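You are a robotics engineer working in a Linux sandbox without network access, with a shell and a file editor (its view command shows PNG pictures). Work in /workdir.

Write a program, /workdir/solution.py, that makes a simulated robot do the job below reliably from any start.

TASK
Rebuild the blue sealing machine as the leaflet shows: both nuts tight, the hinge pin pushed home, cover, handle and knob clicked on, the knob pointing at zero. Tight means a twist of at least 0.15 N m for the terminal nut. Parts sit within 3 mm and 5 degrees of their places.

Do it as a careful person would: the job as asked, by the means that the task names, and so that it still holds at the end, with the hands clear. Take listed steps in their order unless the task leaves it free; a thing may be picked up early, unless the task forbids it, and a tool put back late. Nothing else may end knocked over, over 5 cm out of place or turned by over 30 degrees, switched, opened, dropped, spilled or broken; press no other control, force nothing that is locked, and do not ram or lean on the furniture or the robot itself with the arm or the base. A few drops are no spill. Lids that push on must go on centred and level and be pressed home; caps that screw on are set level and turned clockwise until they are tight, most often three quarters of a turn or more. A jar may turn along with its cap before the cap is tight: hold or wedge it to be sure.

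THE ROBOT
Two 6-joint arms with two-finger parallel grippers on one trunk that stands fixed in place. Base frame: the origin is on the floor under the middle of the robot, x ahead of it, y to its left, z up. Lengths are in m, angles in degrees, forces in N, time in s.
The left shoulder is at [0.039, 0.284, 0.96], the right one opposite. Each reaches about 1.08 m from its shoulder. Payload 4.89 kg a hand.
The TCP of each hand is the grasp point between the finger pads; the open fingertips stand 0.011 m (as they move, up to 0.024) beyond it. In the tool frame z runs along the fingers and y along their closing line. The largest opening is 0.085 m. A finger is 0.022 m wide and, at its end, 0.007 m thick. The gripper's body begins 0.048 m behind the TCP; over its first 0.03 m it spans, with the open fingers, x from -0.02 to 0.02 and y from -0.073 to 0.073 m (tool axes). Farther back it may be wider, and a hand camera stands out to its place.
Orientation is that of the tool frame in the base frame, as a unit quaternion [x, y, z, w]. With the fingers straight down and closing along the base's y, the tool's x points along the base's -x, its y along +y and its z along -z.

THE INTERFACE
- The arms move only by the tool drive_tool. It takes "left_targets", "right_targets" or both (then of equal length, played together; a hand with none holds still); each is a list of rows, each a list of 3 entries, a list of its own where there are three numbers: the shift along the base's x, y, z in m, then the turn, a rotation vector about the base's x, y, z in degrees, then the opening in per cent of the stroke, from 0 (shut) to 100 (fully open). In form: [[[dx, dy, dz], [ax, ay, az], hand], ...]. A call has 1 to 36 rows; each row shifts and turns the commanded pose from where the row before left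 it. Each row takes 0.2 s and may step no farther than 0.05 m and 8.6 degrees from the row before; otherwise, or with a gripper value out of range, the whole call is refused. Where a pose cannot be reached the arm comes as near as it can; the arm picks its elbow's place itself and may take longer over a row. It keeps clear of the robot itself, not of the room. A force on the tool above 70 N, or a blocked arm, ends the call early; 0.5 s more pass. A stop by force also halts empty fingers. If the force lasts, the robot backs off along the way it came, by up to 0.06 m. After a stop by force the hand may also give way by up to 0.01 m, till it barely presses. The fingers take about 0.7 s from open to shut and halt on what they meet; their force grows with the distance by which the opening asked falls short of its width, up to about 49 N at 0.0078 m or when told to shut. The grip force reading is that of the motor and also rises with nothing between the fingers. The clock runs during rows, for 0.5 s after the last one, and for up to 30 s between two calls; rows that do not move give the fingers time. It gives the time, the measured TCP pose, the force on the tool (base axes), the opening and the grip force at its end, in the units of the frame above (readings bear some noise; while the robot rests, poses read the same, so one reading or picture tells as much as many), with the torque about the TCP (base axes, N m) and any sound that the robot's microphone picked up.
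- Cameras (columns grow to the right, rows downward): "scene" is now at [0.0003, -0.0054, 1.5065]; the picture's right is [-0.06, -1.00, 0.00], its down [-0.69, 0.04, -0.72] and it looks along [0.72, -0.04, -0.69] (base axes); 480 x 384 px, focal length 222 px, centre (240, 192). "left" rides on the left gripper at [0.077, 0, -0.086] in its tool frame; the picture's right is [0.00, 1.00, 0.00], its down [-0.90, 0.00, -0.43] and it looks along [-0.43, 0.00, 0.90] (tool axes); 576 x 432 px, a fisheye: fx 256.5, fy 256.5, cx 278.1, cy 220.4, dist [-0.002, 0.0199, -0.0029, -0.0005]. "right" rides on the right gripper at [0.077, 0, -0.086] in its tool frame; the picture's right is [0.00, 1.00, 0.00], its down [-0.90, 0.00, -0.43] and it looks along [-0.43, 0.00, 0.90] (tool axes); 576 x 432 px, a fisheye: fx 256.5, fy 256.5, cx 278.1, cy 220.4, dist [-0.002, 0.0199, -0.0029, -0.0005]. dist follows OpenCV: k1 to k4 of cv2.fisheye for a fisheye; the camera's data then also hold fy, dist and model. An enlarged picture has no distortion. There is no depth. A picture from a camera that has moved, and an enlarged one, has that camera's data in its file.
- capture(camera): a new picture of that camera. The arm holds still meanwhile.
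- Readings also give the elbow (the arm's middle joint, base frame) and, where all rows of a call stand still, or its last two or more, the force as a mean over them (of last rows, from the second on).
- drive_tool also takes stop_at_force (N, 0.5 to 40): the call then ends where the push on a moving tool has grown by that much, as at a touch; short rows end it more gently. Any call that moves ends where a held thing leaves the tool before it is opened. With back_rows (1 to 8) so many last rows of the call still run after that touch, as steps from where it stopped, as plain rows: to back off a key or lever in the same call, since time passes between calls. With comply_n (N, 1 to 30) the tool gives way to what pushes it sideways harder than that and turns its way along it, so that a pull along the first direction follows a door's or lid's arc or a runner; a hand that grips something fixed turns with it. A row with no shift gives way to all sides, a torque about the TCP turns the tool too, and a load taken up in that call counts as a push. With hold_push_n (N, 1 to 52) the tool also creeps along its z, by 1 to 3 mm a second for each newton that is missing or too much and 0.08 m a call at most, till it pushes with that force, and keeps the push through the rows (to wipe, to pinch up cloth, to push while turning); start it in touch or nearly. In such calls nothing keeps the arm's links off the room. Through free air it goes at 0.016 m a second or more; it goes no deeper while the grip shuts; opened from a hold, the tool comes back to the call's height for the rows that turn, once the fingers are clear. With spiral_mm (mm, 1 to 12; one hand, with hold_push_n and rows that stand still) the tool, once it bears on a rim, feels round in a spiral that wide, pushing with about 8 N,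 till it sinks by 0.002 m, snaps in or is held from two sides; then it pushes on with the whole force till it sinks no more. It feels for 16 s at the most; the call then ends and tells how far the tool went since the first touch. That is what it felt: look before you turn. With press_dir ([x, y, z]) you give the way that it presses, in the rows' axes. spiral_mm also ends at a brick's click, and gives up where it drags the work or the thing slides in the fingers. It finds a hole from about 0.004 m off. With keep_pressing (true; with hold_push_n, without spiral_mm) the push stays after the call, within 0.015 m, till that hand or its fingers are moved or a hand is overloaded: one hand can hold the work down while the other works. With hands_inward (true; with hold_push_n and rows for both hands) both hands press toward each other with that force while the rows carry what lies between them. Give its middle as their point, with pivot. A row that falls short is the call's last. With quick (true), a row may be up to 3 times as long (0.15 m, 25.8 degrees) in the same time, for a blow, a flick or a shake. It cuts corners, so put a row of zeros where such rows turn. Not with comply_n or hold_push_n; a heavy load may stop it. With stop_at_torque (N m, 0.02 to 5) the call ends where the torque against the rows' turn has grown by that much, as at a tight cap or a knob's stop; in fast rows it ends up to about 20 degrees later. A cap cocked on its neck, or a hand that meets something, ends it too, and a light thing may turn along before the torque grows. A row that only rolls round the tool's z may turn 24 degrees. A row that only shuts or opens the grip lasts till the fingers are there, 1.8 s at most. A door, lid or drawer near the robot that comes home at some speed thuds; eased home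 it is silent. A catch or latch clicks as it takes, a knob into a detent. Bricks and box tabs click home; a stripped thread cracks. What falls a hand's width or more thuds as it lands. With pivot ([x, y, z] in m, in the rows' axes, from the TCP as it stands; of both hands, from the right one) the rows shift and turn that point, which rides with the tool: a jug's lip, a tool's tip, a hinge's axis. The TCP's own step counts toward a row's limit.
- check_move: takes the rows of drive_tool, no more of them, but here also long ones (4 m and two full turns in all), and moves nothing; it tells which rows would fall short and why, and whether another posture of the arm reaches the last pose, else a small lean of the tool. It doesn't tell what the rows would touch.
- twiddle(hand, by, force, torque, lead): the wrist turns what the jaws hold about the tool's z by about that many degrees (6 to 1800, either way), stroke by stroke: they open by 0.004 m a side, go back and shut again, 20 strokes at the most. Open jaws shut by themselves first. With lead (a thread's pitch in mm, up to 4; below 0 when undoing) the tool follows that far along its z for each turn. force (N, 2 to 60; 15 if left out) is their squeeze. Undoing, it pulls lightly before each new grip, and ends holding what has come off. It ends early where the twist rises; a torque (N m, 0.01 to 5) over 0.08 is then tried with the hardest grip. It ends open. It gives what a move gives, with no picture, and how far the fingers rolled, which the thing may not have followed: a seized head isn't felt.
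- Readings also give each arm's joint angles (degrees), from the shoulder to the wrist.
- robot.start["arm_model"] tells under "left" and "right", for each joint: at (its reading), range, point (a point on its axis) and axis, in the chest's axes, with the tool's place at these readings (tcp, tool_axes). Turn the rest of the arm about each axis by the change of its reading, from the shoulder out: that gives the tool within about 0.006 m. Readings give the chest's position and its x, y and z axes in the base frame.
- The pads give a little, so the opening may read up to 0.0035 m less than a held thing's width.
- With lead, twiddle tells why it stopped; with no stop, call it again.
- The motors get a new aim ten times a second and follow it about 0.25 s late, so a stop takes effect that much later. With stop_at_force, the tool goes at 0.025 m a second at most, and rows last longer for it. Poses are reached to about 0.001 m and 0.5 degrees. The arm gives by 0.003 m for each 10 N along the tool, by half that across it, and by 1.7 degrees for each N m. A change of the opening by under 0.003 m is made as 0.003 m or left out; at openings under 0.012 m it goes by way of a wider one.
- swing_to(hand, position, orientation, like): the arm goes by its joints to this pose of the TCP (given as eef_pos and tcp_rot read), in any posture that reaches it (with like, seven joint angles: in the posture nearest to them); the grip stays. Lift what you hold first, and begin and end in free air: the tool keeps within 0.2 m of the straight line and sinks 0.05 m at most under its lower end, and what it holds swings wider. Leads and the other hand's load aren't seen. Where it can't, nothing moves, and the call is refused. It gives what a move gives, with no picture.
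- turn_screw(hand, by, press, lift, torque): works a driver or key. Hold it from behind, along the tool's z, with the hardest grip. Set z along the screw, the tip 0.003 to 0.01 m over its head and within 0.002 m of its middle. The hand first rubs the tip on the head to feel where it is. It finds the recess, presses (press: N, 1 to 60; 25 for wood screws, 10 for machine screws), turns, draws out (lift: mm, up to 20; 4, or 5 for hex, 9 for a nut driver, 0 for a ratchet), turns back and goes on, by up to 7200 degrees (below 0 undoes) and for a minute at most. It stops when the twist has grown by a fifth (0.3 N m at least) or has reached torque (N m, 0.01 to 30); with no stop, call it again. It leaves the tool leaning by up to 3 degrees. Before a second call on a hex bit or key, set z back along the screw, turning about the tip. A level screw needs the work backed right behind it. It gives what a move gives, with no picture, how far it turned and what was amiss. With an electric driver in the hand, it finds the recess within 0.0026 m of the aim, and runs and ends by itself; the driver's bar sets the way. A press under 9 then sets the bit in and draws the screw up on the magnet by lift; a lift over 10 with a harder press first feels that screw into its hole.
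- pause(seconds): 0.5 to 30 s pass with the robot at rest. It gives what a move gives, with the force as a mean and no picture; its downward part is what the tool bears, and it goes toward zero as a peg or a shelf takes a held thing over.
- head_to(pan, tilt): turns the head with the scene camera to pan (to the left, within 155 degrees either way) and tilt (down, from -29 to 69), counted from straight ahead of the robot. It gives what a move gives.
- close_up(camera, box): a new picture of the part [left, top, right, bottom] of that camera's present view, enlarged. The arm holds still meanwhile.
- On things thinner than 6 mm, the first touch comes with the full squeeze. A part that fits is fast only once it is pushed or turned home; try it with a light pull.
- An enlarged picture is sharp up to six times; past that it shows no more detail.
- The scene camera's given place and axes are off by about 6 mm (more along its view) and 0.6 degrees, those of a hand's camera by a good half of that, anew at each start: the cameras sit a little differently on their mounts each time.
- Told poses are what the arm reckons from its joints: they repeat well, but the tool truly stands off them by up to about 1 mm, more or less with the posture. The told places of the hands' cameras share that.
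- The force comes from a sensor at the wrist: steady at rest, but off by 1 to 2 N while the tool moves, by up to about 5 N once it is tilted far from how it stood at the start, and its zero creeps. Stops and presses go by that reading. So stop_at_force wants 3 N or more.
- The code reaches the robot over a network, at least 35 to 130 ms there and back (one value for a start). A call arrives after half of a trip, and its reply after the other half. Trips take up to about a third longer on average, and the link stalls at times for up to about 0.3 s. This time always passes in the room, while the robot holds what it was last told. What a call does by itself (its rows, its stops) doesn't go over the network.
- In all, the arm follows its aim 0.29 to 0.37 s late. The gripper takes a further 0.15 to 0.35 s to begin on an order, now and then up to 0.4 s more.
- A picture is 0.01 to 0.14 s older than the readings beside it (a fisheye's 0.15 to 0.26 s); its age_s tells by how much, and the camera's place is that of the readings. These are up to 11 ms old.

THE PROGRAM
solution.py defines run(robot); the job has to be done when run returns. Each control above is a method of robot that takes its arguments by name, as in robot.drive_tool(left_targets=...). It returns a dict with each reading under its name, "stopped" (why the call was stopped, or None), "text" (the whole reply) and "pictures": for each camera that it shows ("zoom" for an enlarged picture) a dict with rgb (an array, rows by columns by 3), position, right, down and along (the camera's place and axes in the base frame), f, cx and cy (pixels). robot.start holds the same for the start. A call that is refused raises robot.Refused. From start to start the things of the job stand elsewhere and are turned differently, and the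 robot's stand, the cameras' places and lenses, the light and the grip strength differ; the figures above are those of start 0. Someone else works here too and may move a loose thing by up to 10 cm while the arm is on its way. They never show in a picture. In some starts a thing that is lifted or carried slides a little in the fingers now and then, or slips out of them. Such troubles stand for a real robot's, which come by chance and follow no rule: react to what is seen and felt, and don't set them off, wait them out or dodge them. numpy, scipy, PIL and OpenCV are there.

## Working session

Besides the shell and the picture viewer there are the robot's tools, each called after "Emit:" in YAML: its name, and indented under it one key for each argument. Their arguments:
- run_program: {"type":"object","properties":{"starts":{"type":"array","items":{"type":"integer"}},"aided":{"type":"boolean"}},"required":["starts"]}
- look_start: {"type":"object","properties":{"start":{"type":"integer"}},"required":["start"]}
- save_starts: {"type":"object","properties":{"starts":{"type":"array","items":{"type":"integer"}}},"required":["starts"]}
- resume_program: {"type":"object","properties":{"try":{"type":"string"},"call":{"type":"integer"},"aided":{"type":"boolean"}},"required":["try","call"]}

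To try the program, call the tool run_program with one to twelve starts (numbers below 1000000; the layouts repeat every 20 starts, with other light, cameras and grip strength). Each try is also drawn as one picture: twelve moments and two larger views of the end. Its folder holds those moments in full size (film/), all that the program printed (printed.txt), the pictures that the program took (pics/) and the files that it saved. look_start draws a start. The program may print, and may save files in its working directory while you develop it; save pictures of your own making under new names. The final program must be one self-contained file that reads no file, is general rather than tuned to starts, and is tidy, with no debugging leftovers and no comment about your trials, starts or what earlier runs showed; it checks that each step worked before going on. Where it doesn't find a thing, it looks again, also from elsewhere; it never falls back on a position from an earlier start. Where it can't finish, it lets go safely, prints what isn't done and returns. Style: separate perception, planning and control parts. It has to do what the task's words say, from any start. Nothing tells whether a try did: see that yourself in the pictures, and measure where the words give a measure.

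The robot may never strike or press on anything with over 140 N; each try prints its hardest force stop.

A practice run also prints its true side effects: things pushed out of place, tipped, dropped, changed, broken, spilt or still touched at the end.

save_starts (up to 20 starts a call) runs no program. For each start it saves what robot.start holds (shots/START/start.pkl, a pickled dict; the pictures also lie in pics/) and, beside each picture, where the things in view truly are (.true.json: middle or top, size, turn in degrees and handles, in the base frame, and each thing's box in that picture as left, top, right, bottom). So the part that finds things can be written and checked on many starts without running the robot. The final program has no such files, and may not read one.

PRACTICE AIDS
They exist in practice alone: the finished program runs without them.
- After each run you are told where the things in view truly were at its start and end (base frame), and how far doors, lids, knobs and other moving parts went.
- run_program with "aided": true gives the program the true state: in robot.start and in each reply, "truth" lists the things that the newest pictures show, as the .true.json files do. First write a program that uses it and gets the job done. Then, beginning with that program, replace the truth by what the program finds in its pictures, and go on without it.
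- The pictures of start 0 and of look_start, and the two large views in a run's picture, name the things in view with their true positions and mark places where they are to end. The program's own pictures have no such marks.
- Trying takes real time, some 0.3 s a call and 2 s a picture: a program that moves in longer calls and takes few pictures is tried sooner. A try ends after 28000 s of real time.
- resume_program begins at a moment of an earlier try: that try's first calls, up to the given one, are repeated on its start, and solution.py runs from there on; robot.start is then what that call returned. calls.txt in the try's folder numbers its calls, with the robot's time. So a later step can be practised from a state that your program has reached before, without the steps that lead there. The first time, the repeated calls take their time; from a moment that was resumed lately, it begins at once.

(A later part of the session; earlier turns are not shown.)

```bash
cd /workdir; ls runs | tail -12; for s in 26 28 18 22; do echo == $s; grep -A8 'ERROR\|FAILED' runs/041_start$s/log.txt | cut -c1-220 | head -40; done
```

```text
040_start26
040_start28
040_start31
040_start32
041_start14
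041_start18
041_start20
041_start22
041_start23
041_start26
041_start28
041_start31
== 26
 143  241 FAILED    _S['n']+=1; _p.dump(dict(name=part.name,place=place,eye=eye,world=G.world.__dict__,views=[dict(v.__dict__,rgb=cv2.imencode('.png',v.rgb)[1],_tones={},blinds=[s.__dict__ for s in v.blinds]) for v in vi
                ~~~~~~~^^^^^^^^^^^^^^^^^^^^^^^^^^^^^^^^^^^^^^^^^^^^^^^^^^^^^^^^^^^^^^^^^^^^^^^^^^^^^^^^^^^^^^^^^^^^^^^^^^^^^^^^^^^^^^^^^^^^^^^^^^^^^^^^^^^^^^^^^^^^^^^^^^^^^^^^^^^^^^^^^^^^^^^^^^^^^^^^^^^^^^^^^^^^^^^^^^^^^
_pickle.PicklingError: Can't pickle <class '<run_path>.Solid'>: import of module '<run_path>' failed

 145  252 ===== strip real 397 cpu 64
 145  252 FAILED unts,lenses={k:dict(v.__dict__,_tones={}) for k,v in e.lenses.items()},op=F.rig.openings,start={k:v for k,v in _S['start'].items() if k!='pictures'}),open('state_%s.pkl'%F.part.name.replace(' ','_'),'wb'
    ~~~~~~~^^^^^^^^^^^^^^^^^^^^^^^^^^^^^^^^^^^^^^^^^^^^^^^^^^^^^^^^^^^^^^^^^^^^^^^^^^^^^^^^^^^^^^^^^^^^^^^^^^^^^^^^^^^^^^^^^^^^^^^^^^^^^^^^^^^^^^^^^^^^^^^^^^^^^^^^^^^^^^^^^^^^^^^^^^^^^^^^^^^^^^^^^^^^^^^^^^^^^^^^^^^^^^^^^
_pickle.PicklingError: Can't pickle <class '<run_path>.Solid'>: import of module '<run_path>' failed

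 147  254 ===== first nut real 399 cpu 64
 147  254 FAILED unts,lenses={k:dict(v.__dict__,_tones={}) for k,v in e.lenses.items()},op=F.rig.openings,start={k:v for k,v in _S['start'].items() if k!='pictures'}),open('state_%s.pkl'%F.part.name.replace(' ','_'),'wb'
    ~~~~~~~^^^^^^^^^^^^^^^^^^^^^^^^^^^^^^^^^^^^^^^^^^^^^^^^^^^^^^^^^^^^^^^^^^^^^^^^^^^^^^^^^^^^^^^^^^^^^^^^^^^^^^^^^^^^^^^^^^^^^^^^^^^^^^^^^^^^^^^^^^^^^^^^^^^^^^^^^^^^^^^^^^^^^^^^^^^^^^^^^^^^^^^^^^^^^^^^^^^^^^^^^^^^^^^^^
_pickle.PicklingError: Can't pickle <class '<run_path>.Solid'>: import of module '<run_path>' failed

 149  257 ===== second nut real 401 cpu 64
 149  257 FAILED unts,lenses={k:dict(v.__dict__,_tones={}) for k,v in e.lenses.items()},op=F.rig.openings,start={k:v for k,v in _S['start'].items() if k!='pictures'}),open('state_%s.pkl'%F.part.name.replace(' ','_'),'wb'
    ~~~~~~~^^^^^^^^^^^^^^^^^^^^^^^^^^^^^^^^^^^^^^^^^^^^^^^^^^^^^^^^^^^^^^^^^^^^^^^^^^^^^^^^^^^^^^^^^^^^^^^^^^^^^^^^^^^^^^^^^^^^^^^^^^^^^^^^^^^^^^^^^^^^^^^^^^^^^^^^^^^^^^^^^^^^^^^^^^^^^^^^^^^^^^^^^^^^^^^^^^^^^^^^^^^^^^^^^
_pickle.PicklingError: Can't pickle <class '<run_path>.Solid'>: import of module '<run_path>' failed

 151  259 ===== cover real 403 cpu 64
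 151  259 FAILED unts,lenses={k:dict(v.__dict__,_tones={}) for k,v in e.lenses.items()},op=F.rig.openings,start={k:v for k,v in _S['start'].items() if k!='pictures'}),open('state_%s.pkl'%F.part.name.replace(' ','_'),'wb'
    ~~~~~~~^^^^^^^^^^^^^^^^^^^^^^^^^^^^^^^^^^^^^^^^^^^^^^^^^^^^^^^^^^^^^^^^^^^^^^^^^^^^^^^^^^^^^^^^^^^^^^^^^^^^^^^^^^^^^^^^^^^^^^^^^^^^^^^^^^^^^^^^^^^^^^^^^^^^^^^^^^^^^^^^^^^^^^^^^^^^^^^^^^^^^^^^^^^^^^^^^^^^^^^^^^^^^^^^^
_pickle.PicklingError: Can't pickle <class '<run_path>.Solid'>: import of module '<run_path>' failed

 153  262 ===== arm real 405 cpu 64
 153  262 FAILED unts,lenses={k:dict(v.__dict__,_tones={}) for k,v in e.lenses.items()},op=F.rig.openings,start={k:v for k,v in _S['start'].items() if k!='pictures'}),open('state_%s.pkl'%F.part.name.replace(' ','_'),'wb'
    ~~~~~~~^^^^^^^^^^^^^^^^^^^^^^^^^^^^^^^^^^^^^^^^^^^^^^^^^^^^^^^^^^^^^^^^^^^^^^^^^^^^^^^^^^^^^^^^^^^^^^^^^^^^^^^^^^^^^^^^^^^^^^^^^^^^^^^^^^^^^^^^^^^^^^^^^^^^^^^^^^^^^^^^^^^^^^^^^^^^^^^^^^^^^^^^^^^^^^^^^^^^^^^^^^^^^^^^^
_pickle.PicklingError: Can't pickle <class '<run_path>.Solid'>: import of module '<run_path>' failed

 155  264 SETBACK arm
 155  264   TRUE pressing arm 0.706 -0.288 0.751 yaw 144.0 tilt 0 z [0.73, 0.772]
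 155  264   TRUE arm handle 0.560 0.242 0.737 yaw 90.0 tilt 0 z [0.73, 0.745]
 156  268 END real 409 cpu 64
== 28
 165  280 FAILED    _S['n']+=1; _p.dump(dict(name=part.name,place=place,eye=eye,world=G.world.__dict__,views=[dict(v.__dict__,rgb=cv2.imencode('.png',v.rgb)[1],_tones={},blinds=[s.__dict__ for s in v.blinds]) for v in vi
                ~~~~~~~^^^^^^^^^^^^^^^^^^^^^^^^^^^^^^^^^^^^^^^^^^^^^^^^^^^^^^^^^^^^^^^^^^^^^^^^^^^^^^^^^^^^^^^^^^^^^^^^^^^^^^^^^^^^^^^^^^^^^^^^^^^^^^^^^^^^^^^^^^^^^^^^^^^^^^^^^^^^^^^^^^^^^^^^^^^^^^^^^^^^^^^^^^^^^^^^^^^^^
_pickle.PicklingError: Can't pickle <class '<run_path>.Solid'>: import of module '<run_path>' failed

 167  294 ===== strip real 456 cpu 68
 167  294 FAILED unts,lenses={k:dict(v.__dict__,_tones={}) for k,v in e.lenses.items()},op=F.rig.openings,start={k:v for k,v in _S['start'].items() if k!='pictures'}),open('state_%s.pkl'%F.part.name.replace(' ','_'),'wb'
    ~~~~~~~^^^^^^^^^^^^^^^^^^^^^^^^^^^^^^^^^^^^^^^^^^^^^^^^^^^^^^^^^^^^^^^^^^^^^^^^^^^^^^^^^^^^^^^^^^^^^^^^^^^^^^^^^^^^^^^^^^^^^^^^^^^^^^^^^^^^^^^^^^^^^^^^^^^^^^^^^^^^^^^^^^^^^^^^^^^^^^^^^^^^^^^^^^^^^^^^^^^^^^^^^^^^^^^^^
_pickle.PicklingError: Can't pickle <class '<run_path>.Solid'>: import of module '<run_path>' failed

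 169  296 ===== first nut real 458 cpu 68
 169  296 FAILED unts,lenses={k:dict(v.__dict__,_tones={}) for k,v in e.lenses.items()},op=F.rig.openings,start={k:v for k,v in _S['start'].items() if k!='pictures'}),open('state_%s.pkl'%F.part.name.replace(' ','_'),'wb'
    ~~~~~~~^^^^^^^^^^^^^^^^^^^^^^^^^^^^^^^^^^^^^^^^^^^^^^^^^^^^^^^^^^^^^^^^^^^^^^^^^^^^^^^^^^^^^^^^^^^^^^^^^^^^^^^^^^^^^^^^^^^^^^^^^^^^^^^^^^^^^^^^^^^^^^^^^^^^^^^^^^^^^^^^^^^^^^^^^^^^^^^^^^^^^^^^^^^^^^^^^^^^^^^^^^^^^^^^^
_pickle.PicklingError: Can't pickle <class '<run_path>.Solid'>: import of module '<run_path>' failed

 171  299 ===== second nut real 461 cpu 68
 171  299 FAILED unts,lenses={k:dict(v.__dict__,_tones={}) for k,v in e.lenses.items()},op=F.rig.openings,start={k:v for k,v in _S['start'].items() if k!='pictures'}),open('state_%s.pkl'%F.part.name.replace(' ','_'),'wb'
    ~~~~~~~^^^^^^^^^^^^^^^^^^^^^^^^^^^^^^^^^^^^^^^^^^^^^^^^^^^^^^^^^^^^^^^^^^^^^^^^^^^^^^^^^^^^^^^^^^^^^^^^^^^^^^^^^^^^^^^^^^^^^^^^^^^^^^^^^^^^^^^^^^^^^^^^^^^^^^^^^^^^^^^^^^^^^^^^^^^^^^^^^^^^^^^^^^^^^^^^^^^^^^^^^^^^^^^^^
_pickle.PicklingError: Can't pickle <class '<run_path>.Solid'>: import of module '<run_path>' failed

 173  302 ===== cover real 463 cpu 68
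 173  302 FAILED unts,lenses={k:dict(v.__dict__,_tones={}) for k,v in e.lenses.items()},op=F.rig.openings,start={k:v for k,v in _S['start'].items() if k!='pictures'}),open('state_%s.pkl'%F.part.name.replace(' ','_'),'wb'
    ~~~~~~~^^^^^^^^^^^^^^^^^^^^^^^^^^^^^^^^^^^^^^^^^^^^^^^^^^^^^^^^^^^^^^^^^^^^^^^^^^^^^^^^^^^^^^^^^^^^^^^^^^^^^^^^^^^^^^^^^^^^^^^^^^^^^^^^^^^^^^^^^^^^^^^^^^^^^^^^^^^^^^^^^^^^^^^^^^^^^^^^^^^^^^^^^^^^^^^^^^^^^^^^^^^^^^^^^
_pickle.PicklingError: Can't pickle <class '<run_path>.Solid'>: import of module '<run_path>' failed

 175  304 ===== arm real 466 cpu 68
 175  304 FAILED unts,lenses={k:dict(v.__dict__,_tones={}) for k,v in e.lenses.items()},op=F.rig.openings,start={k:v for k,v in _S['start'].items() if k!='pictures'}),open('state_%s.pkl'%F.part.name.replace(' ','_'),'wb'
    ~~~~~~~^^^^^^^^^^^^^^^^^^^^^^^^^^^^^^^^^^^^^^^^^^^^^^^^^^^^^^^^^^^^^^^^^^^^^^^^^^^^^^^^^^^^^^^^^^^^^^^^^^^^^^^^^^^^^^^^^^^^^^^^^^^^^^^^^^^^^^^^^^^^^^^^^^^^^^^^^^^^^^^^^^^^^^^^^^^^^^^^^^^^^^^^^^^^^^^^^^^^^^^^^^^^^^^^^
_pickle.PicklingError: Can't pickle <class '<run_path>.Solid'>: import of module '<run_path>' failed

 177  307 SETBACK arm
 177  307   TRUE pressing arm 0.882 -0.275 0.751 yaw -44.0 tilt 0 z [0.73, 0.772]
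 177  307   TRUE arm handle 0.608 0.259 0.737 yaw 64.0 tilt 0 z [0.73, 0.745]
 179  312 END real 473 cpu 68
== 18
 388  853 FAILED a,**k)
  File "solution.py", line 2702, in g
    r=f(self,*a,**k)
  File "solution.py", line 2140, in install
    self.move_on()
    ~~~~~~~~~~~~^^
  File "solution.py", line 2152, in move_on
    self.seek()
    ~~~~~~~~~^^
--
 535 1181 FAILED    _S['n']+=1; _p.dump(dict(name=part.name,place=place,eye=eye,world=G.world.__dict__,views=[dict(v.__dict__,rgb=cv2.imencode('.png',v.rgb)[1],_tones={},blinds=[s.__dict__ for s in v.blinds]) for v in vi
                ~~~~~~~^^^^^^^^^^^^^^^^^^^^^^^^^^^^^^^^^^^^^^^^^^^^^^^^^^^^^^^^^^^^^^^^^^^^^^^^^^^^^^^^^^^^^^^^^^^^^^^^^^^^^^^^^^^^^^^^^^^^^^^^^^^^^^^^^^^^^^^^^^^^^^^^^^^^^^^^^^^^^^^^^^^^^^^^^^^^^^^^^^^^^^^^^^^^^^^^^^^^^
_pickle.PicklingError: Can't pickle <class '<run_path>.Solid'>: import of module '<run_path>' failed

 537 1202 ===== cover real 2019 cpu 497
 537 1202 FAILED unts,lenses={k:dict(v.__dict__,_tones={}) for k,v in e.lenses.items()},op=F.rig.openings,start={k:v for k,v in _S['start'].items() if k!='pictures'}),open('state_%s.pkl'%F.part.name.replace(' ','_'),'wb'
    ~~~~~~~^^^^^^^^^^^^^^^^^^^^^^^^^^^^^^^^^^^^^^^^^^^^^^^^^^^^^^^^^^^^^^^^^^^^^^^^^^^^^^^^^^^^^^^^^^^^^^^^^^^^^^^^^^^^^^^^^^^^^^^^^^^^^^^^^^^^^^^^^^^^^^^^^^^^^^^^^^^^^^^^^^^^^^^^^^^^^^^^^^^^^^^^^^^^^^^^^^^^^^^^^^^^^^^^^
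_pickle.PicklingError: Can't pickle <class '<run_path>.Solid'>: import of module '<run_path>' failed

 539 1205 ===== arm real 2023 cpu 497
 539 1205 FAILED unts,lenses={k:dict(v.__dict__,_tones={}) for k,v in e.lenses.items()},op=F.rig.openings,start={k:v for k,v in _S['start'].items() if k!='pictures'}),open('state_%s.pkl'%F.part.name.replace(' ','_'),'wb'
    ~~~~~~~^^^^^^^^^^^^^^^^^^^^^^^^^^^^^^^^^^^^^^^^^^^^^^^^^^^^^^^^^^^^^^^^^^^^^^^^^^^^^^^^^^^^^^^^^^^^^^^^^^^^^^^^^^^^^^^^^^^^^^^^^^^^^^^^^^^^^^^^^^^^^^^^^^^^^^^^^^^^^^^^^^^^^^^^^^^^^^^^^^^^^^^^^^^^^^^^^^^^^^^^^^^^^^^^^
_pickle.PicklingError: Can't pickle <class '<run_path>.Solid'>: import of module '<run_path>' failed

 541 1207 SETBACK arm
 541 1207   TRUE pressing arm 0.670 -0.223 0.751 yaw -78.0 tilt 0 z [0.73, 0.772]
 541 1207   TRUE arm handle 0.834 0.280 0.737 yaw -157.0 tilt 0 z [0.73, 0.745]
 543 1213 END real 2032 cpu 497
== 22
 205  596 FAILED a,**k)
  File "solution.py", line 2702, in g
    r=f(self,*a,**k)
  File "solution.py", line 2140, in install
    self.move_on()
    ~~~~~~~~~~~~^^
  File "solution.py", line 2152, in move_on
    self.seek()
    ~~~~~~~~~^^
--
 695 1595 FAILED Traceback (most recent call last):
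  File "solution.py", line 2792, in _in
    try: _inst(F)
         ~~~~~^^^
  File "solution.py", line 2702, in g
    r=f(self,*a,**k)
  File "solution.py", line 2702, in g
    r=f(self,*a,**k)
  File "solution.py", line 2147, in install
--
 990 2400 FAILED Traceback (most recent call last):
  File "solution.py", line 2792, in _in
    try: _inst(F)
         ~~~~~^^^
  File "solution.py", line 2702, in g
    r=f(self,*a,**k)
  File "solution.py", line 2702, in g
    r=f(self,*a,**k)
  File "solution.py", line 2147, in install
--
1119 2659 FAILED    _S['n']+=1; _p.dump(dict(name=part.name,place=place,eye=eye,world=G.world.__dict__,views=[dict(v.__dict__,rgb=cv2.imencode('.png',v.rgb)[1],_tones={},blinds=[s.__dict__ for s in v.blinds]) for v in vi
                ~~~~~~~^^^^^^^^^^^^^^^^^^^^^^^^^^^^^^^^^^^^^^^^^^^^^^^^^^^^^^^^^^^^^^^^^^^^^^^^^^^^^^^^^^^^^^^^^^^^^^^^^^^^^^^^^^^^^^^^^^^^^^^^^^^^^^^^^^^^^^^^^^^^^^^^^^^^^^^^^^^^^^^^^^^^^^^^^^^^^^^^^^^^^^^^^^^^^^^^^^^^^
_pickle.PicklingError: Can't pickle <class '<run_path>.Solid'>: import of module '<run_path>' failed

1121 2666 ===== handle real 4449 cpu 1323
1121 2666 FAILED unts,lenses={k:dict(v.__dict__,_tones={}) for k,v in e.lenses.items()},op=F.rig.openings,start={k:v for k,v in _S['start'].items() if k!='pictures'}),open('state_%s.pkl'%F.part.name.replace(' ','_'),'wb'
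    ~~~~~~~^^^^^^^^^^^^^^^^^^^^^^^^^^^^^^^^^^^^^^^^^^^^^^^^^^^^^^^^^^^^^^^^^^^^^^^^^^^^^^^^^^^^^^^^^^^^^^^^^^^^^^^^^^^^^^^^^^^^^^^^^^^^^^^^^^^^^^^^^^^^^^^^^^^^^^^^^^^^^^^^^^^^^^^^^^^^^^^^^^^^^^^^^^^^^^^^^^^^^^^^^^^^^^^^^
_pickle.PicklingError: Can't pickle <class '<run_path>.Solid'>: import of module '<run_path>' failed

1124 2673 END real 4456 cpu 1323
```

```bash
cd /workdir; cat src/i_task.py | head -420
```

```text
# ======================================================================
# The job: finding things
# ======================================================================

TABLE_HEIGHTS = (0.73, 0.80, 0.66)
LIKELY, CERTAIN = 1.0, 1.27


class Scout:
    """Finds the machine, the leaflet and the loose parts."""

    def __init__(self, arms, gauge):
        self.arms, self.gauge = arms, gauge
        self.rig, self.planner, self.eyes, self.world = arms.rig, arms.planner, gauge.eyes, gauge.world

    def survey(self):
        self.arms.park(*HANDS)
        for hand in HANDS:
            self.calibrate(hand)
        self.find_machine()
        self.review()

    def review(self, but=None):
        """Find from the head where the loose parts lie, and what else does."""
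        chart = self.chart(*self.from_head())
        for part in sorted(PARTS.values(), key=lambda part: -part.size):
            if part is not but and part.name not in self.world.fitted:
                self.world.find(part, chart)
        self.world.clutter = chart.clutter(self.world.lying())

    def calibrate(self, hand):
        for gaps, yaw in (((FULL_GAP, 55 * MM), 0), ((70 * MM, 40 * MM), 60), ((FULL_GAP, 62 * MM), -60)):
            self.arms.move(hand, PARKED[hand] @ turn(Z, yaw))
            shots = []
            for gap in gaps:
                self.rig.set_gap(hand, gap)
                self.rig.rest()
                shots.append(self.eyes.finger_sight(hand))
            if self.eyes.calibrate(hand, shots):
                return
        raise Setback(f"the {hand} camera does not make out its fingers")

    def find_machine(self):
        """Find the body with the head, then look at it with a hand, and set the head's camera right by that."""
        world, (pan, tilt) = self.world, self.rig.reading["head pan, tilt"]
        for height, aside in itertools.product(TABLE_HEIGHTS, (0, 25, -25)):
            if aside or self.rig.reading["head pan, tilt"] != [pan, tilt]:
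                self.rig.call("head_to", pan=pan + aside, tilt=tilt)
            wide = self.eyes.wide("scene")
            ahead = wide.eye + wide.camera[:3, 2] * (height - wide.eye[2]) / wide.camera[2, 2]
            guess = Chart([wide], ahead, 0.5, 7 * MM).seek(BODY, 360, least=0.6)
            if guess is None:
                continue
            close = self.eyes.close("scene", apply(guess, grid((-0.19, 0.19), (-0.2, 0.2), [0.03])))
            fit = fit_body([close], guess)
            if fit.support > 0.65:
                break
        else:
            raise Setback("the machine's body is not in sight")
        world.body = level(fit.at)
        world.leaflet = find_leaflet([wide, close], world.body)
        seen = world.body
        self.inspect_body()
        self.eyes.correct("scene", close, seen, level(world.body))
        world.leaflet = level(world.body) @ inverse(seen) @ world.leaflet
        world.trodden += list(apply(world.body, corners_of(BODY[:1])))

    def look_over(self, point, heights):
        """Bring a hand's camera over a point. Tells which hand that is, or None if neither gets there."""
        hand, *poses = self.planner.overlook(point, heights)
        for tool in poses:
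            self.arms.travel(hand, tool, FULL_GAP)
        return hand

    def inspect_body(self):
        world = self.world
        for heights in ((0.15, 0.18), (0.21, 0.25)):
            hand = self.look_over(apply(world.body, DECK * MM * Z), heights)
            fit = hand and fit_body(self.gauge.views(hand), level(world.body), world.assembly(), yaws=(0,))
            if fit and fit.support > 0.6:
                world.body = fit.at
                return
        raise Setback("the hands' cameras do not make out the machine's body")

    def refind_machine(self):
        """Find the body anew after it has been moved."""
        world = self.world
        self.arms.park(*HANDS)
        close = self.eyes.close("scene", apply(world.body, grid((-0.27, 0.27), (-0.2, 0.2), [0.03])))
        solids = world.assembly()
        guess = Chart([close], world.body[:3, 3], 0.3, 5 * MM).seek(solids, 360, least=0.6)
        if guess is not None:
            world.body = level(fit_body([close], guess, solids).at)
        self.inspect_body()

    def chart(self, views, centre, radius):
        return Chart([view.behind(view.blinds + self.world.standing()) for view in views],
                     np.r_[centre[:2], self.world.table], radius)

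    def from_head(self):
        """Pictures from the head of all the table round the machine, with the middle and the radius of what they cover."""
        self.arms.park(*HANDS)
        centre = self.world.body[:3, 3]
        return self.eyes.tiles(centre, 0.55), centre, 0.6

    def seek_moved(self, part, views, near):
        """Find a part that has been pushed aside: in the pictures at hand, or from the head. Tells whether that worked."""
        if not (views and self.world.find(part, self.chart(views, near, 0.17))):
            self.review()
        return part.name in self.world.loose

    def seek_fallen(self, part, near):
        """Find a part that may lie anyhow and anywhere, by looking closely at every hint of it."""
        world, tried, best = self.world, [], (0.0, None)
        for count, (views, centre, radius) in enumerate(self.outlooks(part, near)):
            for place in world.guesses(part, views, centre, radius):
                if best[0] < CERTAIN and not any(np.less(apart(place, old), (8 * MM, 5)).all() for old in tried):
                    tried.append(place)
                    best = max(best, self.examine(part, place, views[0].eye), key=lambda find: find[0])
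            if best[0] > (LIKELY if count else CERTAIN):
                world.loose[part.name] = best[1]
                return
        raise Setback("it is nowhere in sight")

    def outlooks(self, part, near):
        """Yield pictures to search: from a hand near where a part was lost, from the head, and from all round."""
        world = self.world
        if part.rest:
            world.find_rest(part, self.chart(*self.from_head()))
        ring = [apply(world.body @ turn(Z, yaw), 0.25 * X) for yaw in range(0, 360, 40)]
        for point in [near] + sorted(ring + [world.body[:3, 3]], key=lambda point: np.linalg.norm(point - near)):
            hand = self.look_over(np.r_[point[:2], world.table], (0.16, 0.2, 0.25))
            if hand:
                yield self.gauge.views(hand), point, 0.13 + part.size
            if point is near:
                yield self.from_head()

    def examine(self, part, place, eye):
        """Look at a place closely from two sides. Tells the merit and the pose of the part's fit there."""
        point = place[:3, 3] + CHART_HEIGHT * Z
        hand, *poses = self.planner.overlook(point, (0.10, 0.14, 0.19), (-0.055, 0.055))
        views = []
        for tool in poses:
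            self.arms.travel(hand, tool, FULL_GAP)
            self.rig.rest()
            views.append(self.gauge.close(hand, point, 45 * MM + 0.6 * part.size))
        return self.gauge.tumbled(views, part, place, eye) if hand else (0.0, None)


# ======================================================================
# The job: putting the parts in
# ======================================================================

ROUNDS = 16
TROUBLES = Setback, ValueError
SNUG, TIGHT = 0.06, 0.19
OFFSETS = [(0, 0), (0, 0)] + [(radius, angle) for radius in (0.7, 1.4) for angle in (0, 180, 90, 270)]


class Fitter:
    """Puts one part into the machine, and makes it fast."""

    PLAY = (2, 2, 5)

    def __init__(self, scout, part):
        self.scout, self.part = scout, part
        self.arms, self.gauge, self.rig = scout.arms, scout.gauge, scout.rig
        self.planner, self.world = scout.planner, scout.world
        self.plan = self.hold = self.held = self.origin = None
        self.shunned, self.hemmed = [], False
        self.fallen, self.last_place = False, self.world.body[:3, 3]

    def install(self):
        for _ in range(ROUNDS):
            try:
                self.recover()
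                if self.part.name not in self.world.fitted:
                    self.move_on()
                if self.part.name in self.world.fitted:
                    return self.secure()
            except TROUBLES as trouble:
                print(f"{self.part.name}: {trouble}")
                self.shunned += [self.hold] if self.hold else []
        self.recover()
        raise Setback(f"the {self.part.name} could not be fitted")

    def move_on(self, aside=False):
        """Take the part, and bring it to its seat, to a stage on the way there, or only aside."""
        if self.part.name not in self.world.loose:
            self.seek()
        if self.hemmed:
            self.make_room()
        self.hemmed = True
        self.approach(aside)
        self.take()
        if self.plan.relay:
            self.hand_over(*self.plan.relay)
        if self.plan.stage is None:
            self.insert()
        else:
            self.put_down(self.plan.stage @ self.plan.alike)

    def make_room(self):
        """See where the other parts lie by now, and lay aside those that crowd this one."""
        self.scout.review(but=self.part)
        for part in self.planner.crowd(self.part):
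            mover = Fitter(self.scout, part)
            try:
                mover.move_on(aside=True)
            except TROUBLES as trouble:
                print(f"{part.name}: it cannot be laid aside, because {trouble}")
                mover.recover()

    def recover(self):
        """Come clear with empty hands, and lay down a part that is still held."""
        if self.carries():
            try:
                self.put_down(self.berth())
            except TROUBLES as trouble:
                print(f"{self.part.name}: it cannot be laid back, because {trouble}")
        if self.carries():
            self.arms.lower(self.hold.hand)
        if self.hold:
            hold, self.hold = self.hold, None
            if self.held is not None:
                self.lose(self.rig.tool(hold.hand) @ self.held, fallen=True)
            self.held = None
            self.rig.set_gap(hold.hand, max(hold.open_gap, hold.release_gap))
            self.arms.lift(hold.hand)

    def carries(self):
        return self.held is not None and self.rig.holds(self.hold)

    def berth(self):
        """Where to lay the held part when it cannot go on."""
        return self.origin

    def lose(self, at, fallen):
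        """Note that the part's place is no longer known, and where it last was."""
        self.world.loose.pop(self.part.name, None)
        self.world.fitted.pop(self.part.name, None)
        self.last_place, self.fallen = at[:3, 3], self.fallen or fallen

    # ---- taking

    def source(self):
        return self.world.loose[self.part.name] @ self.plan.first

    def seek(self, views=()):
        part, world = self.part, self.world
        if self.fallen or not self.scout.seek_moved(part, views, self.last_place):
            self.fallen = True
            self.scout.seek_fallen(part, self.last_place)
        if any(self.sits(inverse(world.seat(part)) @ world.loose[part.name] @ alike) for alike in part.alike):
            world.note_fitted(part)
            raise Setback("it turns out to lie in its place")

    def approach(self, aside):
        """Bring a hand over the loose part, until what it sees agrees with where it is about to grip."""
        part, world, misses = self.part, self.world, 0
        for _ in range(6):
            self.plan = self.planner.transfer(part, self.shunned, aside)
            if self.plan is None:
                world.felt = []
                self.lose(world.loose[part.name], fallen=True)
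                raise Setback("no hand can take it where it lies")
            hold = self.plan.hold
            self.arms.travel(hold.hand, moved(self.source() @ hold.pick, LIFT * Z), hold.open_gap)
            if part.wrongness(self.source()):
                self.hold = hold
                return
            for looks in range(4):
                before, views = world.loose[part.name], self.gauge.views(hold.hand)
                if not self.gauge.loose(views, part):
                    misses += 1
                    self.lose(before, fallen=misses > 2)
                    self.seek(views)
                    break
                distance, angle = apart(before, world.loose[part.name])
                if distance > 10 * MM or angle > 10:
                    break
                if looks and distance < 1.5 * MM and angle < 4:
                    self.hold = hold
                    return
                self.rig.line(hold.hand, moved(self.source() @ hold.pick, 0.65 * LIFT * Z))
        self.shunned.append(hold)
        self.lose(world.loose[part.name], fallen=True)
        raise Setback("it is not made out from close by")

    def take(self):
        hold, self.origin = self.hold, self.source()
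        self.lose(self.origin, fallen=False)
        self.come_down(self.origin @ hold.pick)
        self.grip()
        self.held, self.hemmed, self.world.felt = inverse(hold.tool), False, []
        self.arms.take_up(hold.hand, placed(self.part.solids, self.held), self.part.name)

    def come_down(self, tool):
        """Lower the fingers round the part. What they meet on the way counts as an obstacle from then on."""
        hand = self.hold.hand
        flat = self.plan.stage is not None and self.part.extent @ np.abs(self.part.attitude(self.origin)[2, :3]) < 5 * MM
        try:
            (self.arms.skim if flat else self.arms.reach_down)(hand, tool)
        except Setback:
            self.world.felt += placed(fingertip_spots(self.rig.gap(hand)), self.rig.tool(hand))
            raise

    def grip(self):
        if self.plan.rough:
            self.rig.set_gap(self.hold.hand, 0)
            self.hold.width = max(self.rig.gap(self.hold.hand), 6 * MM)
        self.arms.shut_on(self.hold)

    def hand_over(self, meeting, taker):
        giver = self.hold
        self.carry(meeting)
        self.measure_held(self.gauge.views(giver.hand))
        self.arms.join(taker, self.held_pose() @ taker.tool)
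        self.hold, self.held, self.origin = taker, inverse(taker.tool), self.plan.stage
        self.arms.back_off(giver)

    def carry(self, at):
        """Take the held part to a pose."""
        self.arms.travel(self.hold.hand, at @ inverse(self.held), None, placed(self.part.solids, self.held), self.part.name)
        if not self.rig.holds(self.hold):
            raise Setback("it has left the fingers")

    def put_down(self, at):
        hand = self.hold.hand
        self.carry(moved(at, LIFT * Z))
        self.measure_held(self.gauge.views(hand))
        self.arms.set_down(hand, at @ inverse(self.held))
        self.world.loose[self.part.name] = at
        if self.fallen and (self.part.round or abs(at[2, 0]) < 0.5):
            self.lose(at, fallen=True)
        self.release()
        self.hold = None

    def release(self):
        self.held = None
        self.arms.let_go(self.hold)

    # ---- inserting

    def measure_held(self, views):
        tool = self.rig.tool(self.hold.hand)
        at = self.gauge.held(views, self.part, self.hold, tool @ self.held)
        if at is not None:
            self.held = inverse(tool) @ at
        return at is not None

    def held_pose(self):
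        return self.rig.tool(self.hold.hand) @ self.held

    def goal(self, back, aside=(0, 0, 0)):
        """The tool's pose for the held part to be so far before its way's end."""
        return moved(self.planner.poised(self.part, back), aside) @ self.plan.alike @ inverse(self.held)

    def remaining(self):
        """How far the held part still has to go along its way."""
        end, probes = self.planner.poised(self.part, 0) @ self.plan.alike, np.array(self.part.probes) * MM
        return (apply(end, probes) - apply(self.held_pose(), probes)).mean(0) @ self.planner.way(self.part)

    def sight(self):
        """Measure the held part and what takes it in the same pictures."""
        part, world = self.part, self.world
        views = self.gauge.views(self.hold.hand, apply(self.held_pose(), np.array(part.probes) * MM))
        if not self.rig.holds(self.hold):
            raise Setback("it has left the fingers")
        if not self.measure_held(views):
            raise Setback("it is not made out between the fingers")
        load = placed(part.solids, self.held_pose())
        if not self.gauge.machine(views, load):
            raise Setback("the machine is not made out under the hand")
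        if part.carrier:
            carrier = self.gauge.fitted(views, PARTS[part.carrier], world.body @ world.fitted[part.carrier], load,
                                        (1, 2, 1), (0.3, 0.3, 1))
            if carrier is not None:
                world.fitted[part.carrier] = inverse(world.body) @ carrier
        return views

    def insert(self):
        part, hand, depth = self.part, self.hold.hand, self.part.depth * MM
        self.carry(self.planner.poised(part, depth + HOVER) @ self.plan.alike)
        for radius, angle in OFFSETS:
            for _ in range(3):
                self.sight()
                distance, twist = apart(self.rig.tool(hand), self.goal(depth + HOVER))
                if distance < 4 * MM and twist < 4:
                    break
                self.rig.line(hand, self.goal(depth + HOVER))
            way = self.planner.way(part)
            aside = turn(way, angle)[:3, :3] @ unit(np.cross(way, self.world.body[:3, 0] + 0.5 * Z * (1 - abs(way[2]))))
            self.rig.align(hand, self.goal(depth + 3 * MM, radius * MM * aside), way,
                           apply(self.held, np.array(part.probes) * MM))
            self.rig.tare(hand)
            if self.push_in(way) or not self.draw_back(way):
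                return self.leave()
        raise Setback("it does not go in")

    def draw_back(self, way):
        """Gently draw the part clear of its seat again. Tells whether it came, or is caught there."""
        hand = self.hold.hand
        self.rig.ease(hand)
        return not self.rig.touch(hand, moved(self.rig.tool(hand), (self.remaining() - self.part.depth * MM - HOVER) * way), 8)

    def push_in(self, way):
        """Feel the part into its seat. Tells whether it got there."""
        part, hand, rig = self.part, self.hold.hand, self.rig
        upright = rig.tool(hand)
        rig.press(hand, way, 5, self.remaining() + 3 * MM)
        if self.remaining() > (part.depth - 2) * MM and not rig.snapped:
            return False
        if part.clicks:
            rig.press(hand, way, 26, self.remaining() + 3 * MM)
            rig.rock(hand, upright, self.held_pose()[:3, 3], 0.7, 5 if part.round else 0.5)
        elif self.remaining() > part.slack * MM:
            rig.press(hand, way, 9, self.remaining() + 3 * MM)
        return rig.snapped or self.remaining() < part.slack * MM
```

```bash
cd /workdir; sed -n 421,700p src/i_task.py
```

```text
    def leave(self):
        if self.rig.snapped:
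            self.world.fast.add(self.part.name)
        self.world.note_fitted(self.part)
        self.release()

    # ---- making fast

    def secure(self):
        part = self.part
        if part.clicks and part.name not in self.world.fast:
            self.press_home()
        self.inspect()

    def stand_over(self, hold):
        """Bring a hand over the fitted part, and measure the machine from there."""
        self.hold = hold
        if hold is None:
            raise Setback("no hand can get at it in the machine")
        self.arms.travel(hold.hand, moved(self.world.seat(self.part) @ hold.tool, LIFT * Z), hold.open_gap)
        return self.look_at_seat()

    def look_at_seat(self):
        """Measure the machine with the hand that is at it, or else with one brought there. Tells the pictures."""
        seat = self.world.seat(self.part)
        hand = self.hold.hand if self.hold else self.scout.look_over(seat[:3, 3], (0.08, 0.12, 0.16))
        views = hand and self.gauge.views(hand, apply(seat, np.array(self.part.probes) * MM))
        if not (views and self.gauge.machine(views)):
            self.hold = None
            self.scout.refind_machine()
            raise Setback("the machine was not made out under the hand")
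        return views

    def inspect(self, views=None):
        """Check that the part sits in its place, and tell how it is off. If not, it counts as loose again."""
        part, world = self.part, self.world
        views = views or self.look_at_seat()
        at = self.gauge.fitted(views, part, world.seat(part), play=self.PLAY)
        error = None if at is None else inverse(world.seat(part)) @ at
        if part.name in world.fast or (at is not None and self.sits(error)):
            return error
        self.lose(world.seat(part), fallen=True)
        if at is not None:
            world.loose[part.name] = at
        raise Setback("it does not sit in its place")

    def sits(self, error):
        probes = np.array(self.part.probes) * MM
        off = apply(error, probes) - probes
        return np.linalg.norm(off[:, :2], axis=1).max() < 3 * MM and off[:, 2].max() < 3 * MM

    def press_home(self):
        """Press with the shut fingertips until it clicks."""
        part, rig = self.part, self.rig
        top = corners_of(part.solids)[:, 2].max() / MM
        hold = self.planner.hold_on_seat(part, [Grip(0, top + 1, ALL_ROUND[::3])])
        self.stand_over(hold)
        rig.set_gap(hold.hand, 0)
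        rig.line(hold.hand, moved(self.world.seat(part) @ hold.tool, 10 * MM * Z))
        rig.tare(hold.hand)
        upright = rig.tool(hold.hand)
        for force in (40, 55):
            rig.press(hold.hand, -Z, force, 15 * MM)
            rig.rock(hold.hand, upright, apply(self.world.seat(part), top * MM * Z), 2, 6 if part.round else 2)
        rig.ease(hold.hand)
        self.arms.lift(hold.hand)
        rig.set_gap(hold.hand, 40 * MM)
        if not rig.snapped:
            self.inspect()
            raise Setback("it does not click")
        self.world.fast.add(part.name)

    def swing(self, first, last, stride=8):
        """The tool's poses as it turns clockwise about the seat's axis from one angle to another."""
        seat, count = self.world.seat(self.part), int(abs(last - first) / stride) + 1
        return [seat @ turn(Z, -angle) @ self.hold.tool for angle in np.linspace(first, last, count + 1)]


class KnobFitter(Fitter):
    def sight(self):
        views = super().sight()
        self.held = inverse(self.rig.tool(self.hold.hand)) @ self.gauge.by_slope(views[-1], self.held_pose())
        return views

    def secure(self):
        if self.part.name not in self.world.fast:
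            self.press_home()
        for allowed in (1.5, 1.5, 2.0, 3.0):
            views = self.look_at_seat()
            error = self.inspect(views)
            seat = self.world.seat(self.part)
            knob = self.gauge.by_slope(views[-1], seat if error is None else seat @ error)
            off = wrap(heading(knob) - heading(seat))
            if abs(off) < allowed:
                return
            self.turn_by(off)
        raise Setback("it does not point at zero")

    def turn_by(self, angle):
        hold, sweep = self.planner.stroke(self.part) or (None, 0)
        self.stand_over(hold)
        first, angle = 0 if angle > 0 else sweep, np.clip(angle, -sweep, sweep)
        path = self.swing(first, first + angle, 4)
        self.rig.line(hold.hand, moved(path[0], LIFT * Z))
        self.arms.reach_down(hold.hand, path[0])
        self.rig.tare(hold.hand)
        self.arms.shut_on(hold)
        self.rig.follow(hold.hand, path)
        self.arms.let_go(hold)


class BarFitter(Fitter):
    def grip(self):
        """Its faces look alike, so the width between the fingers tells which of them it lies on."""
        super().grip()
        if (self.rig.gap(self.hold.hand) < 13.4 * MM) != (self.hold.width < 13.4 * MM):
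            middle = BAR[0].at
            rolls = [self.origin @ middle @ turn(X, 90 * side) @ inverse(middle) for side in SIDES]
            self.world.loose[self.part.name] = min(rolls, key=self.part.wrongness)
            raise Setback("it lies on another face than it seemed to")


class NutFitter(Fitter):
    def __init__(self, scout, part):
        super().__init__(scout, part)
        self.sweep, self.offsets = 0, np.zeros((2, 3))

    def secure(self):
        """Run the nut down with a light grip, which slips before it can do harm, then tighten it by the torque."""
        rig = self.rig
        hold, self.sweep = self.planner.stroke(self.part) or (None, 0)
        self.stand_over(hold)
        self.offsets = np.zeros((2, 3))
        rig.line(hold.hand, moved(self.arc(0, 0)[0], 20 * MM * Z))
        self.arms.reach_down(hold.hand, self.arc(0, 0)[0])
        for _ in range(int((FREE_TURNS + 4) * 360 / self.sweep)):
            if self.run_down() > SNUG and self.tighten() > TIGHT:
                self.arms.lift(hold.hand)
                return
        self.arms.lift(hold.hand)
        self.inspect()
        raise Setback("it does not get tight")

    def sits(self, error):
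        """Whether the nut is on its stud, where the thread holds it at once."""
        return np.linalg.norm(error[:2, 3]) < 6 * MM and abs(error[2, 2]) > 0.98 and apply(error, 6 * MM * Z)[2] < 14 * MM

    def arc(self, first, last, stride=8, lead=0.0):
        """A swing that allows for where the stud's axis is felt to be at both ends of the sweep."""
        path = self.swing(first, last, stride)
        return [moved(tool, (1 - share) * self.offsets[0] + share * (self.offsets[1] - lead * Z))
                for tool, share in zip(path, np.linspace(first, last, len(path)) / self.sweep)]

    def loads(self):
        hand = self.hold.hand
        return np.r_[self.rig.force(hand), self.rig.twist(hand, self.world.seat(self.part)[:3, 3])]

    def unhand(self):
        """Open the fingers. Tells the force and the twist that they bore."""
        before = self.loads()
        self.rig.set_gap(self.hold.hand, self.hold.width + SPARE_GAP / 2)
        return before - self.loads()

    def run_down(self):
        """One stroke and back. Tells the twist at its end."""
        rig, hand, idle = self.rig, self.hold.hand, self.loads()
        rig.set_gap(hand, self.hold.width - 3.5 * MM)
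        first = self.loads() - idle
        rig.play(hand, self.arc(0, self.sweep, lead=(PITCH * self.sweep / 360 + 0.3) * MM)[1:])
        last = self.unhand()
        self.offsets += 0.3 * GIVE * np.array([first[:3], last[:3]]) * (X + Y)
        self.swing_back()
        return last[3]

    def swing_back(self):
        hand = self.hold.hand
        reached = wrap(heading(self.arc(0, 0)[0]) - heading(self.rig.tool(hand)))
        self.rig.follow(hand, self.arc(reached, 0, 16)[1:], quick=True)

    def tighten(self):
        """Turn by small steps with the full grip, until the twist is well over what is needed. Tells that twist."""
        rig, hand, idle = self.rig, self.hold.hand, self.loads()
        self.arms.shut_on(self.hold)
        for angle in range(5, self.sweep + 1, 5):
            rig.follow(hand, self.arc(angle - 5, angle)[1:])
            if (self.loads() - idle)[3] > TIGHT + 0.05:
                break
        twist = self.unhand()[3]
        self.swing_back()
        return twist


class ArmFitter(Fitter):
    PLAY = (6, 1, 4)

    def push_in(self, way):
        """Slide the raised arm's end between the cheeks, then lay the arm down."""
        part, hand, rig = self.part, self.hold.hand, self.rig
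        rig.press(hand, way, 5, self.remaining())
        if self.remaining() > part.slack * MM:
            return False
        seated = self.world.seat(part) @ inverse(self.held)
        if not rig.touch(hand, moved(seated, 2 * MM * Z), 4):
            rig.line(hand, moved(seated, 1.5 * MM * Z))
            rig.press(hand, -Z, 2.5, 4 * MM)
        return True

    def sits(self, error):
        off = np.abs(apply(error, np.array(self.part.probes[0]) * MM) / MM - self.part.probes[0])
        return (off < (1.5, 3, 3.5)).all()


class PinFitter(Fitter):
    def berth(self):
        stages = self.planner.stages(self.part, UPRIGHT)
        return stages[self.planner.landings(self.part, self.hold, stages).argmin()]

    def push_in(self, way):
        """Push the pin in leg by leg, and look after each whether the body stood firm. Once well in, it stays."""
        hand, stalls = self.hold.hand, 0
        for _ in range(10):
            before = self.remaining()
            leg = 8 * MM if before > 10 * MM else before + 1.5 * MM
            self.rig.press(hand, way, 24, leg)
            self.gauge.machine(self.gauge.views(hand), placed(self.part.solids, self.held_pose()))
            entered = self.remaining() < (self.part.depth - 10) * MM
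            stalls += before - self.remaining() < leg / 2
            if self.remaining() < MM or stalls > entered:
                break
        return entered

    def secure(self):
        """See whether the head lies against the cheek, and drive the pin on while it does not."""
        part, world = self.part, self.world
        for _ in range(4):
            views = self.look_at_seat()
            at = self.gauge.fitted(views, part, world.seat(part) @ spot(0, -17, 0), play=(0, 19, 0), twist=(0, 0, 0))
            if at is None:
                self.lose(world.seat(part), fallen=True)
                raise Setback("it is not seen in the hinge")
            proud = -(inverse(world.seat(part)) @ at)[1, 3] / MM
            if proud < 1.5:
                return
            self.drive_on(proud)
        raise Setback("it is not home")

    def drive_on(self, proud):
        """Squeeze the head toward the far cheek or, while the fingers cannot span both, push it by so many mm."""
        part, width = self.part, 18.3 + 2 * CHEEK + proud
        pinch = Grip(width, 4, (0, 180), ((0, width / 2 - 32 - proud),), lean=20)
        pinch = self.planner.hold_on_seat(part, [pinch]) if width < FULL_GAP / MM - 7 else None
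        hold = pinch or self.planner.hold_on_seat(part, [Grip(16, -7.5, (90, 270), ((0, -27 - proud),))])
        self.stand_over(hold)
        self.arms.reach_down(hold.hand, self.world.seat(part) @ hold.tool)
        self.rig.tare(hold.hand)
        self.rig.set_gap(hold.hand, 0)
        if not pinch:
            self.rig.press(hold.hand, self.planner.way(part), 24, min(proud + 1.5, 15) * MM)
        self.arms.let_go(hold)


FITTERS = {"knob": KnobFitter, "bar": BarFitter, "first nut": NutFitter, "second nut": NutFitter,
           "arm": ArmFitter, "pin": PinFitter}


def run(robot):
    rig, world = Rig(robot), World()
    arms = Arms(rig, Planner(robot.start, world))
    scout, to_do = Scout(arms, Gauge(Eyes(rig), world)), list(PARTS)
    try:
        scout.survey()
        while to_do:
            FITTERS.get(to_do[0], Fitter)(scout, PARTS[to_do[0]]).install()
            to_do.pop(0)
    except TROUBLES as trouble:
        print(f"Gave up, because {trouble}. Not done: {', '.join(to_do)}.")
    try:
        arms.park(*HANDS)
    except TROUBLES as trouble:
        print(f"The hands are not parked, because {trouble}.")
```

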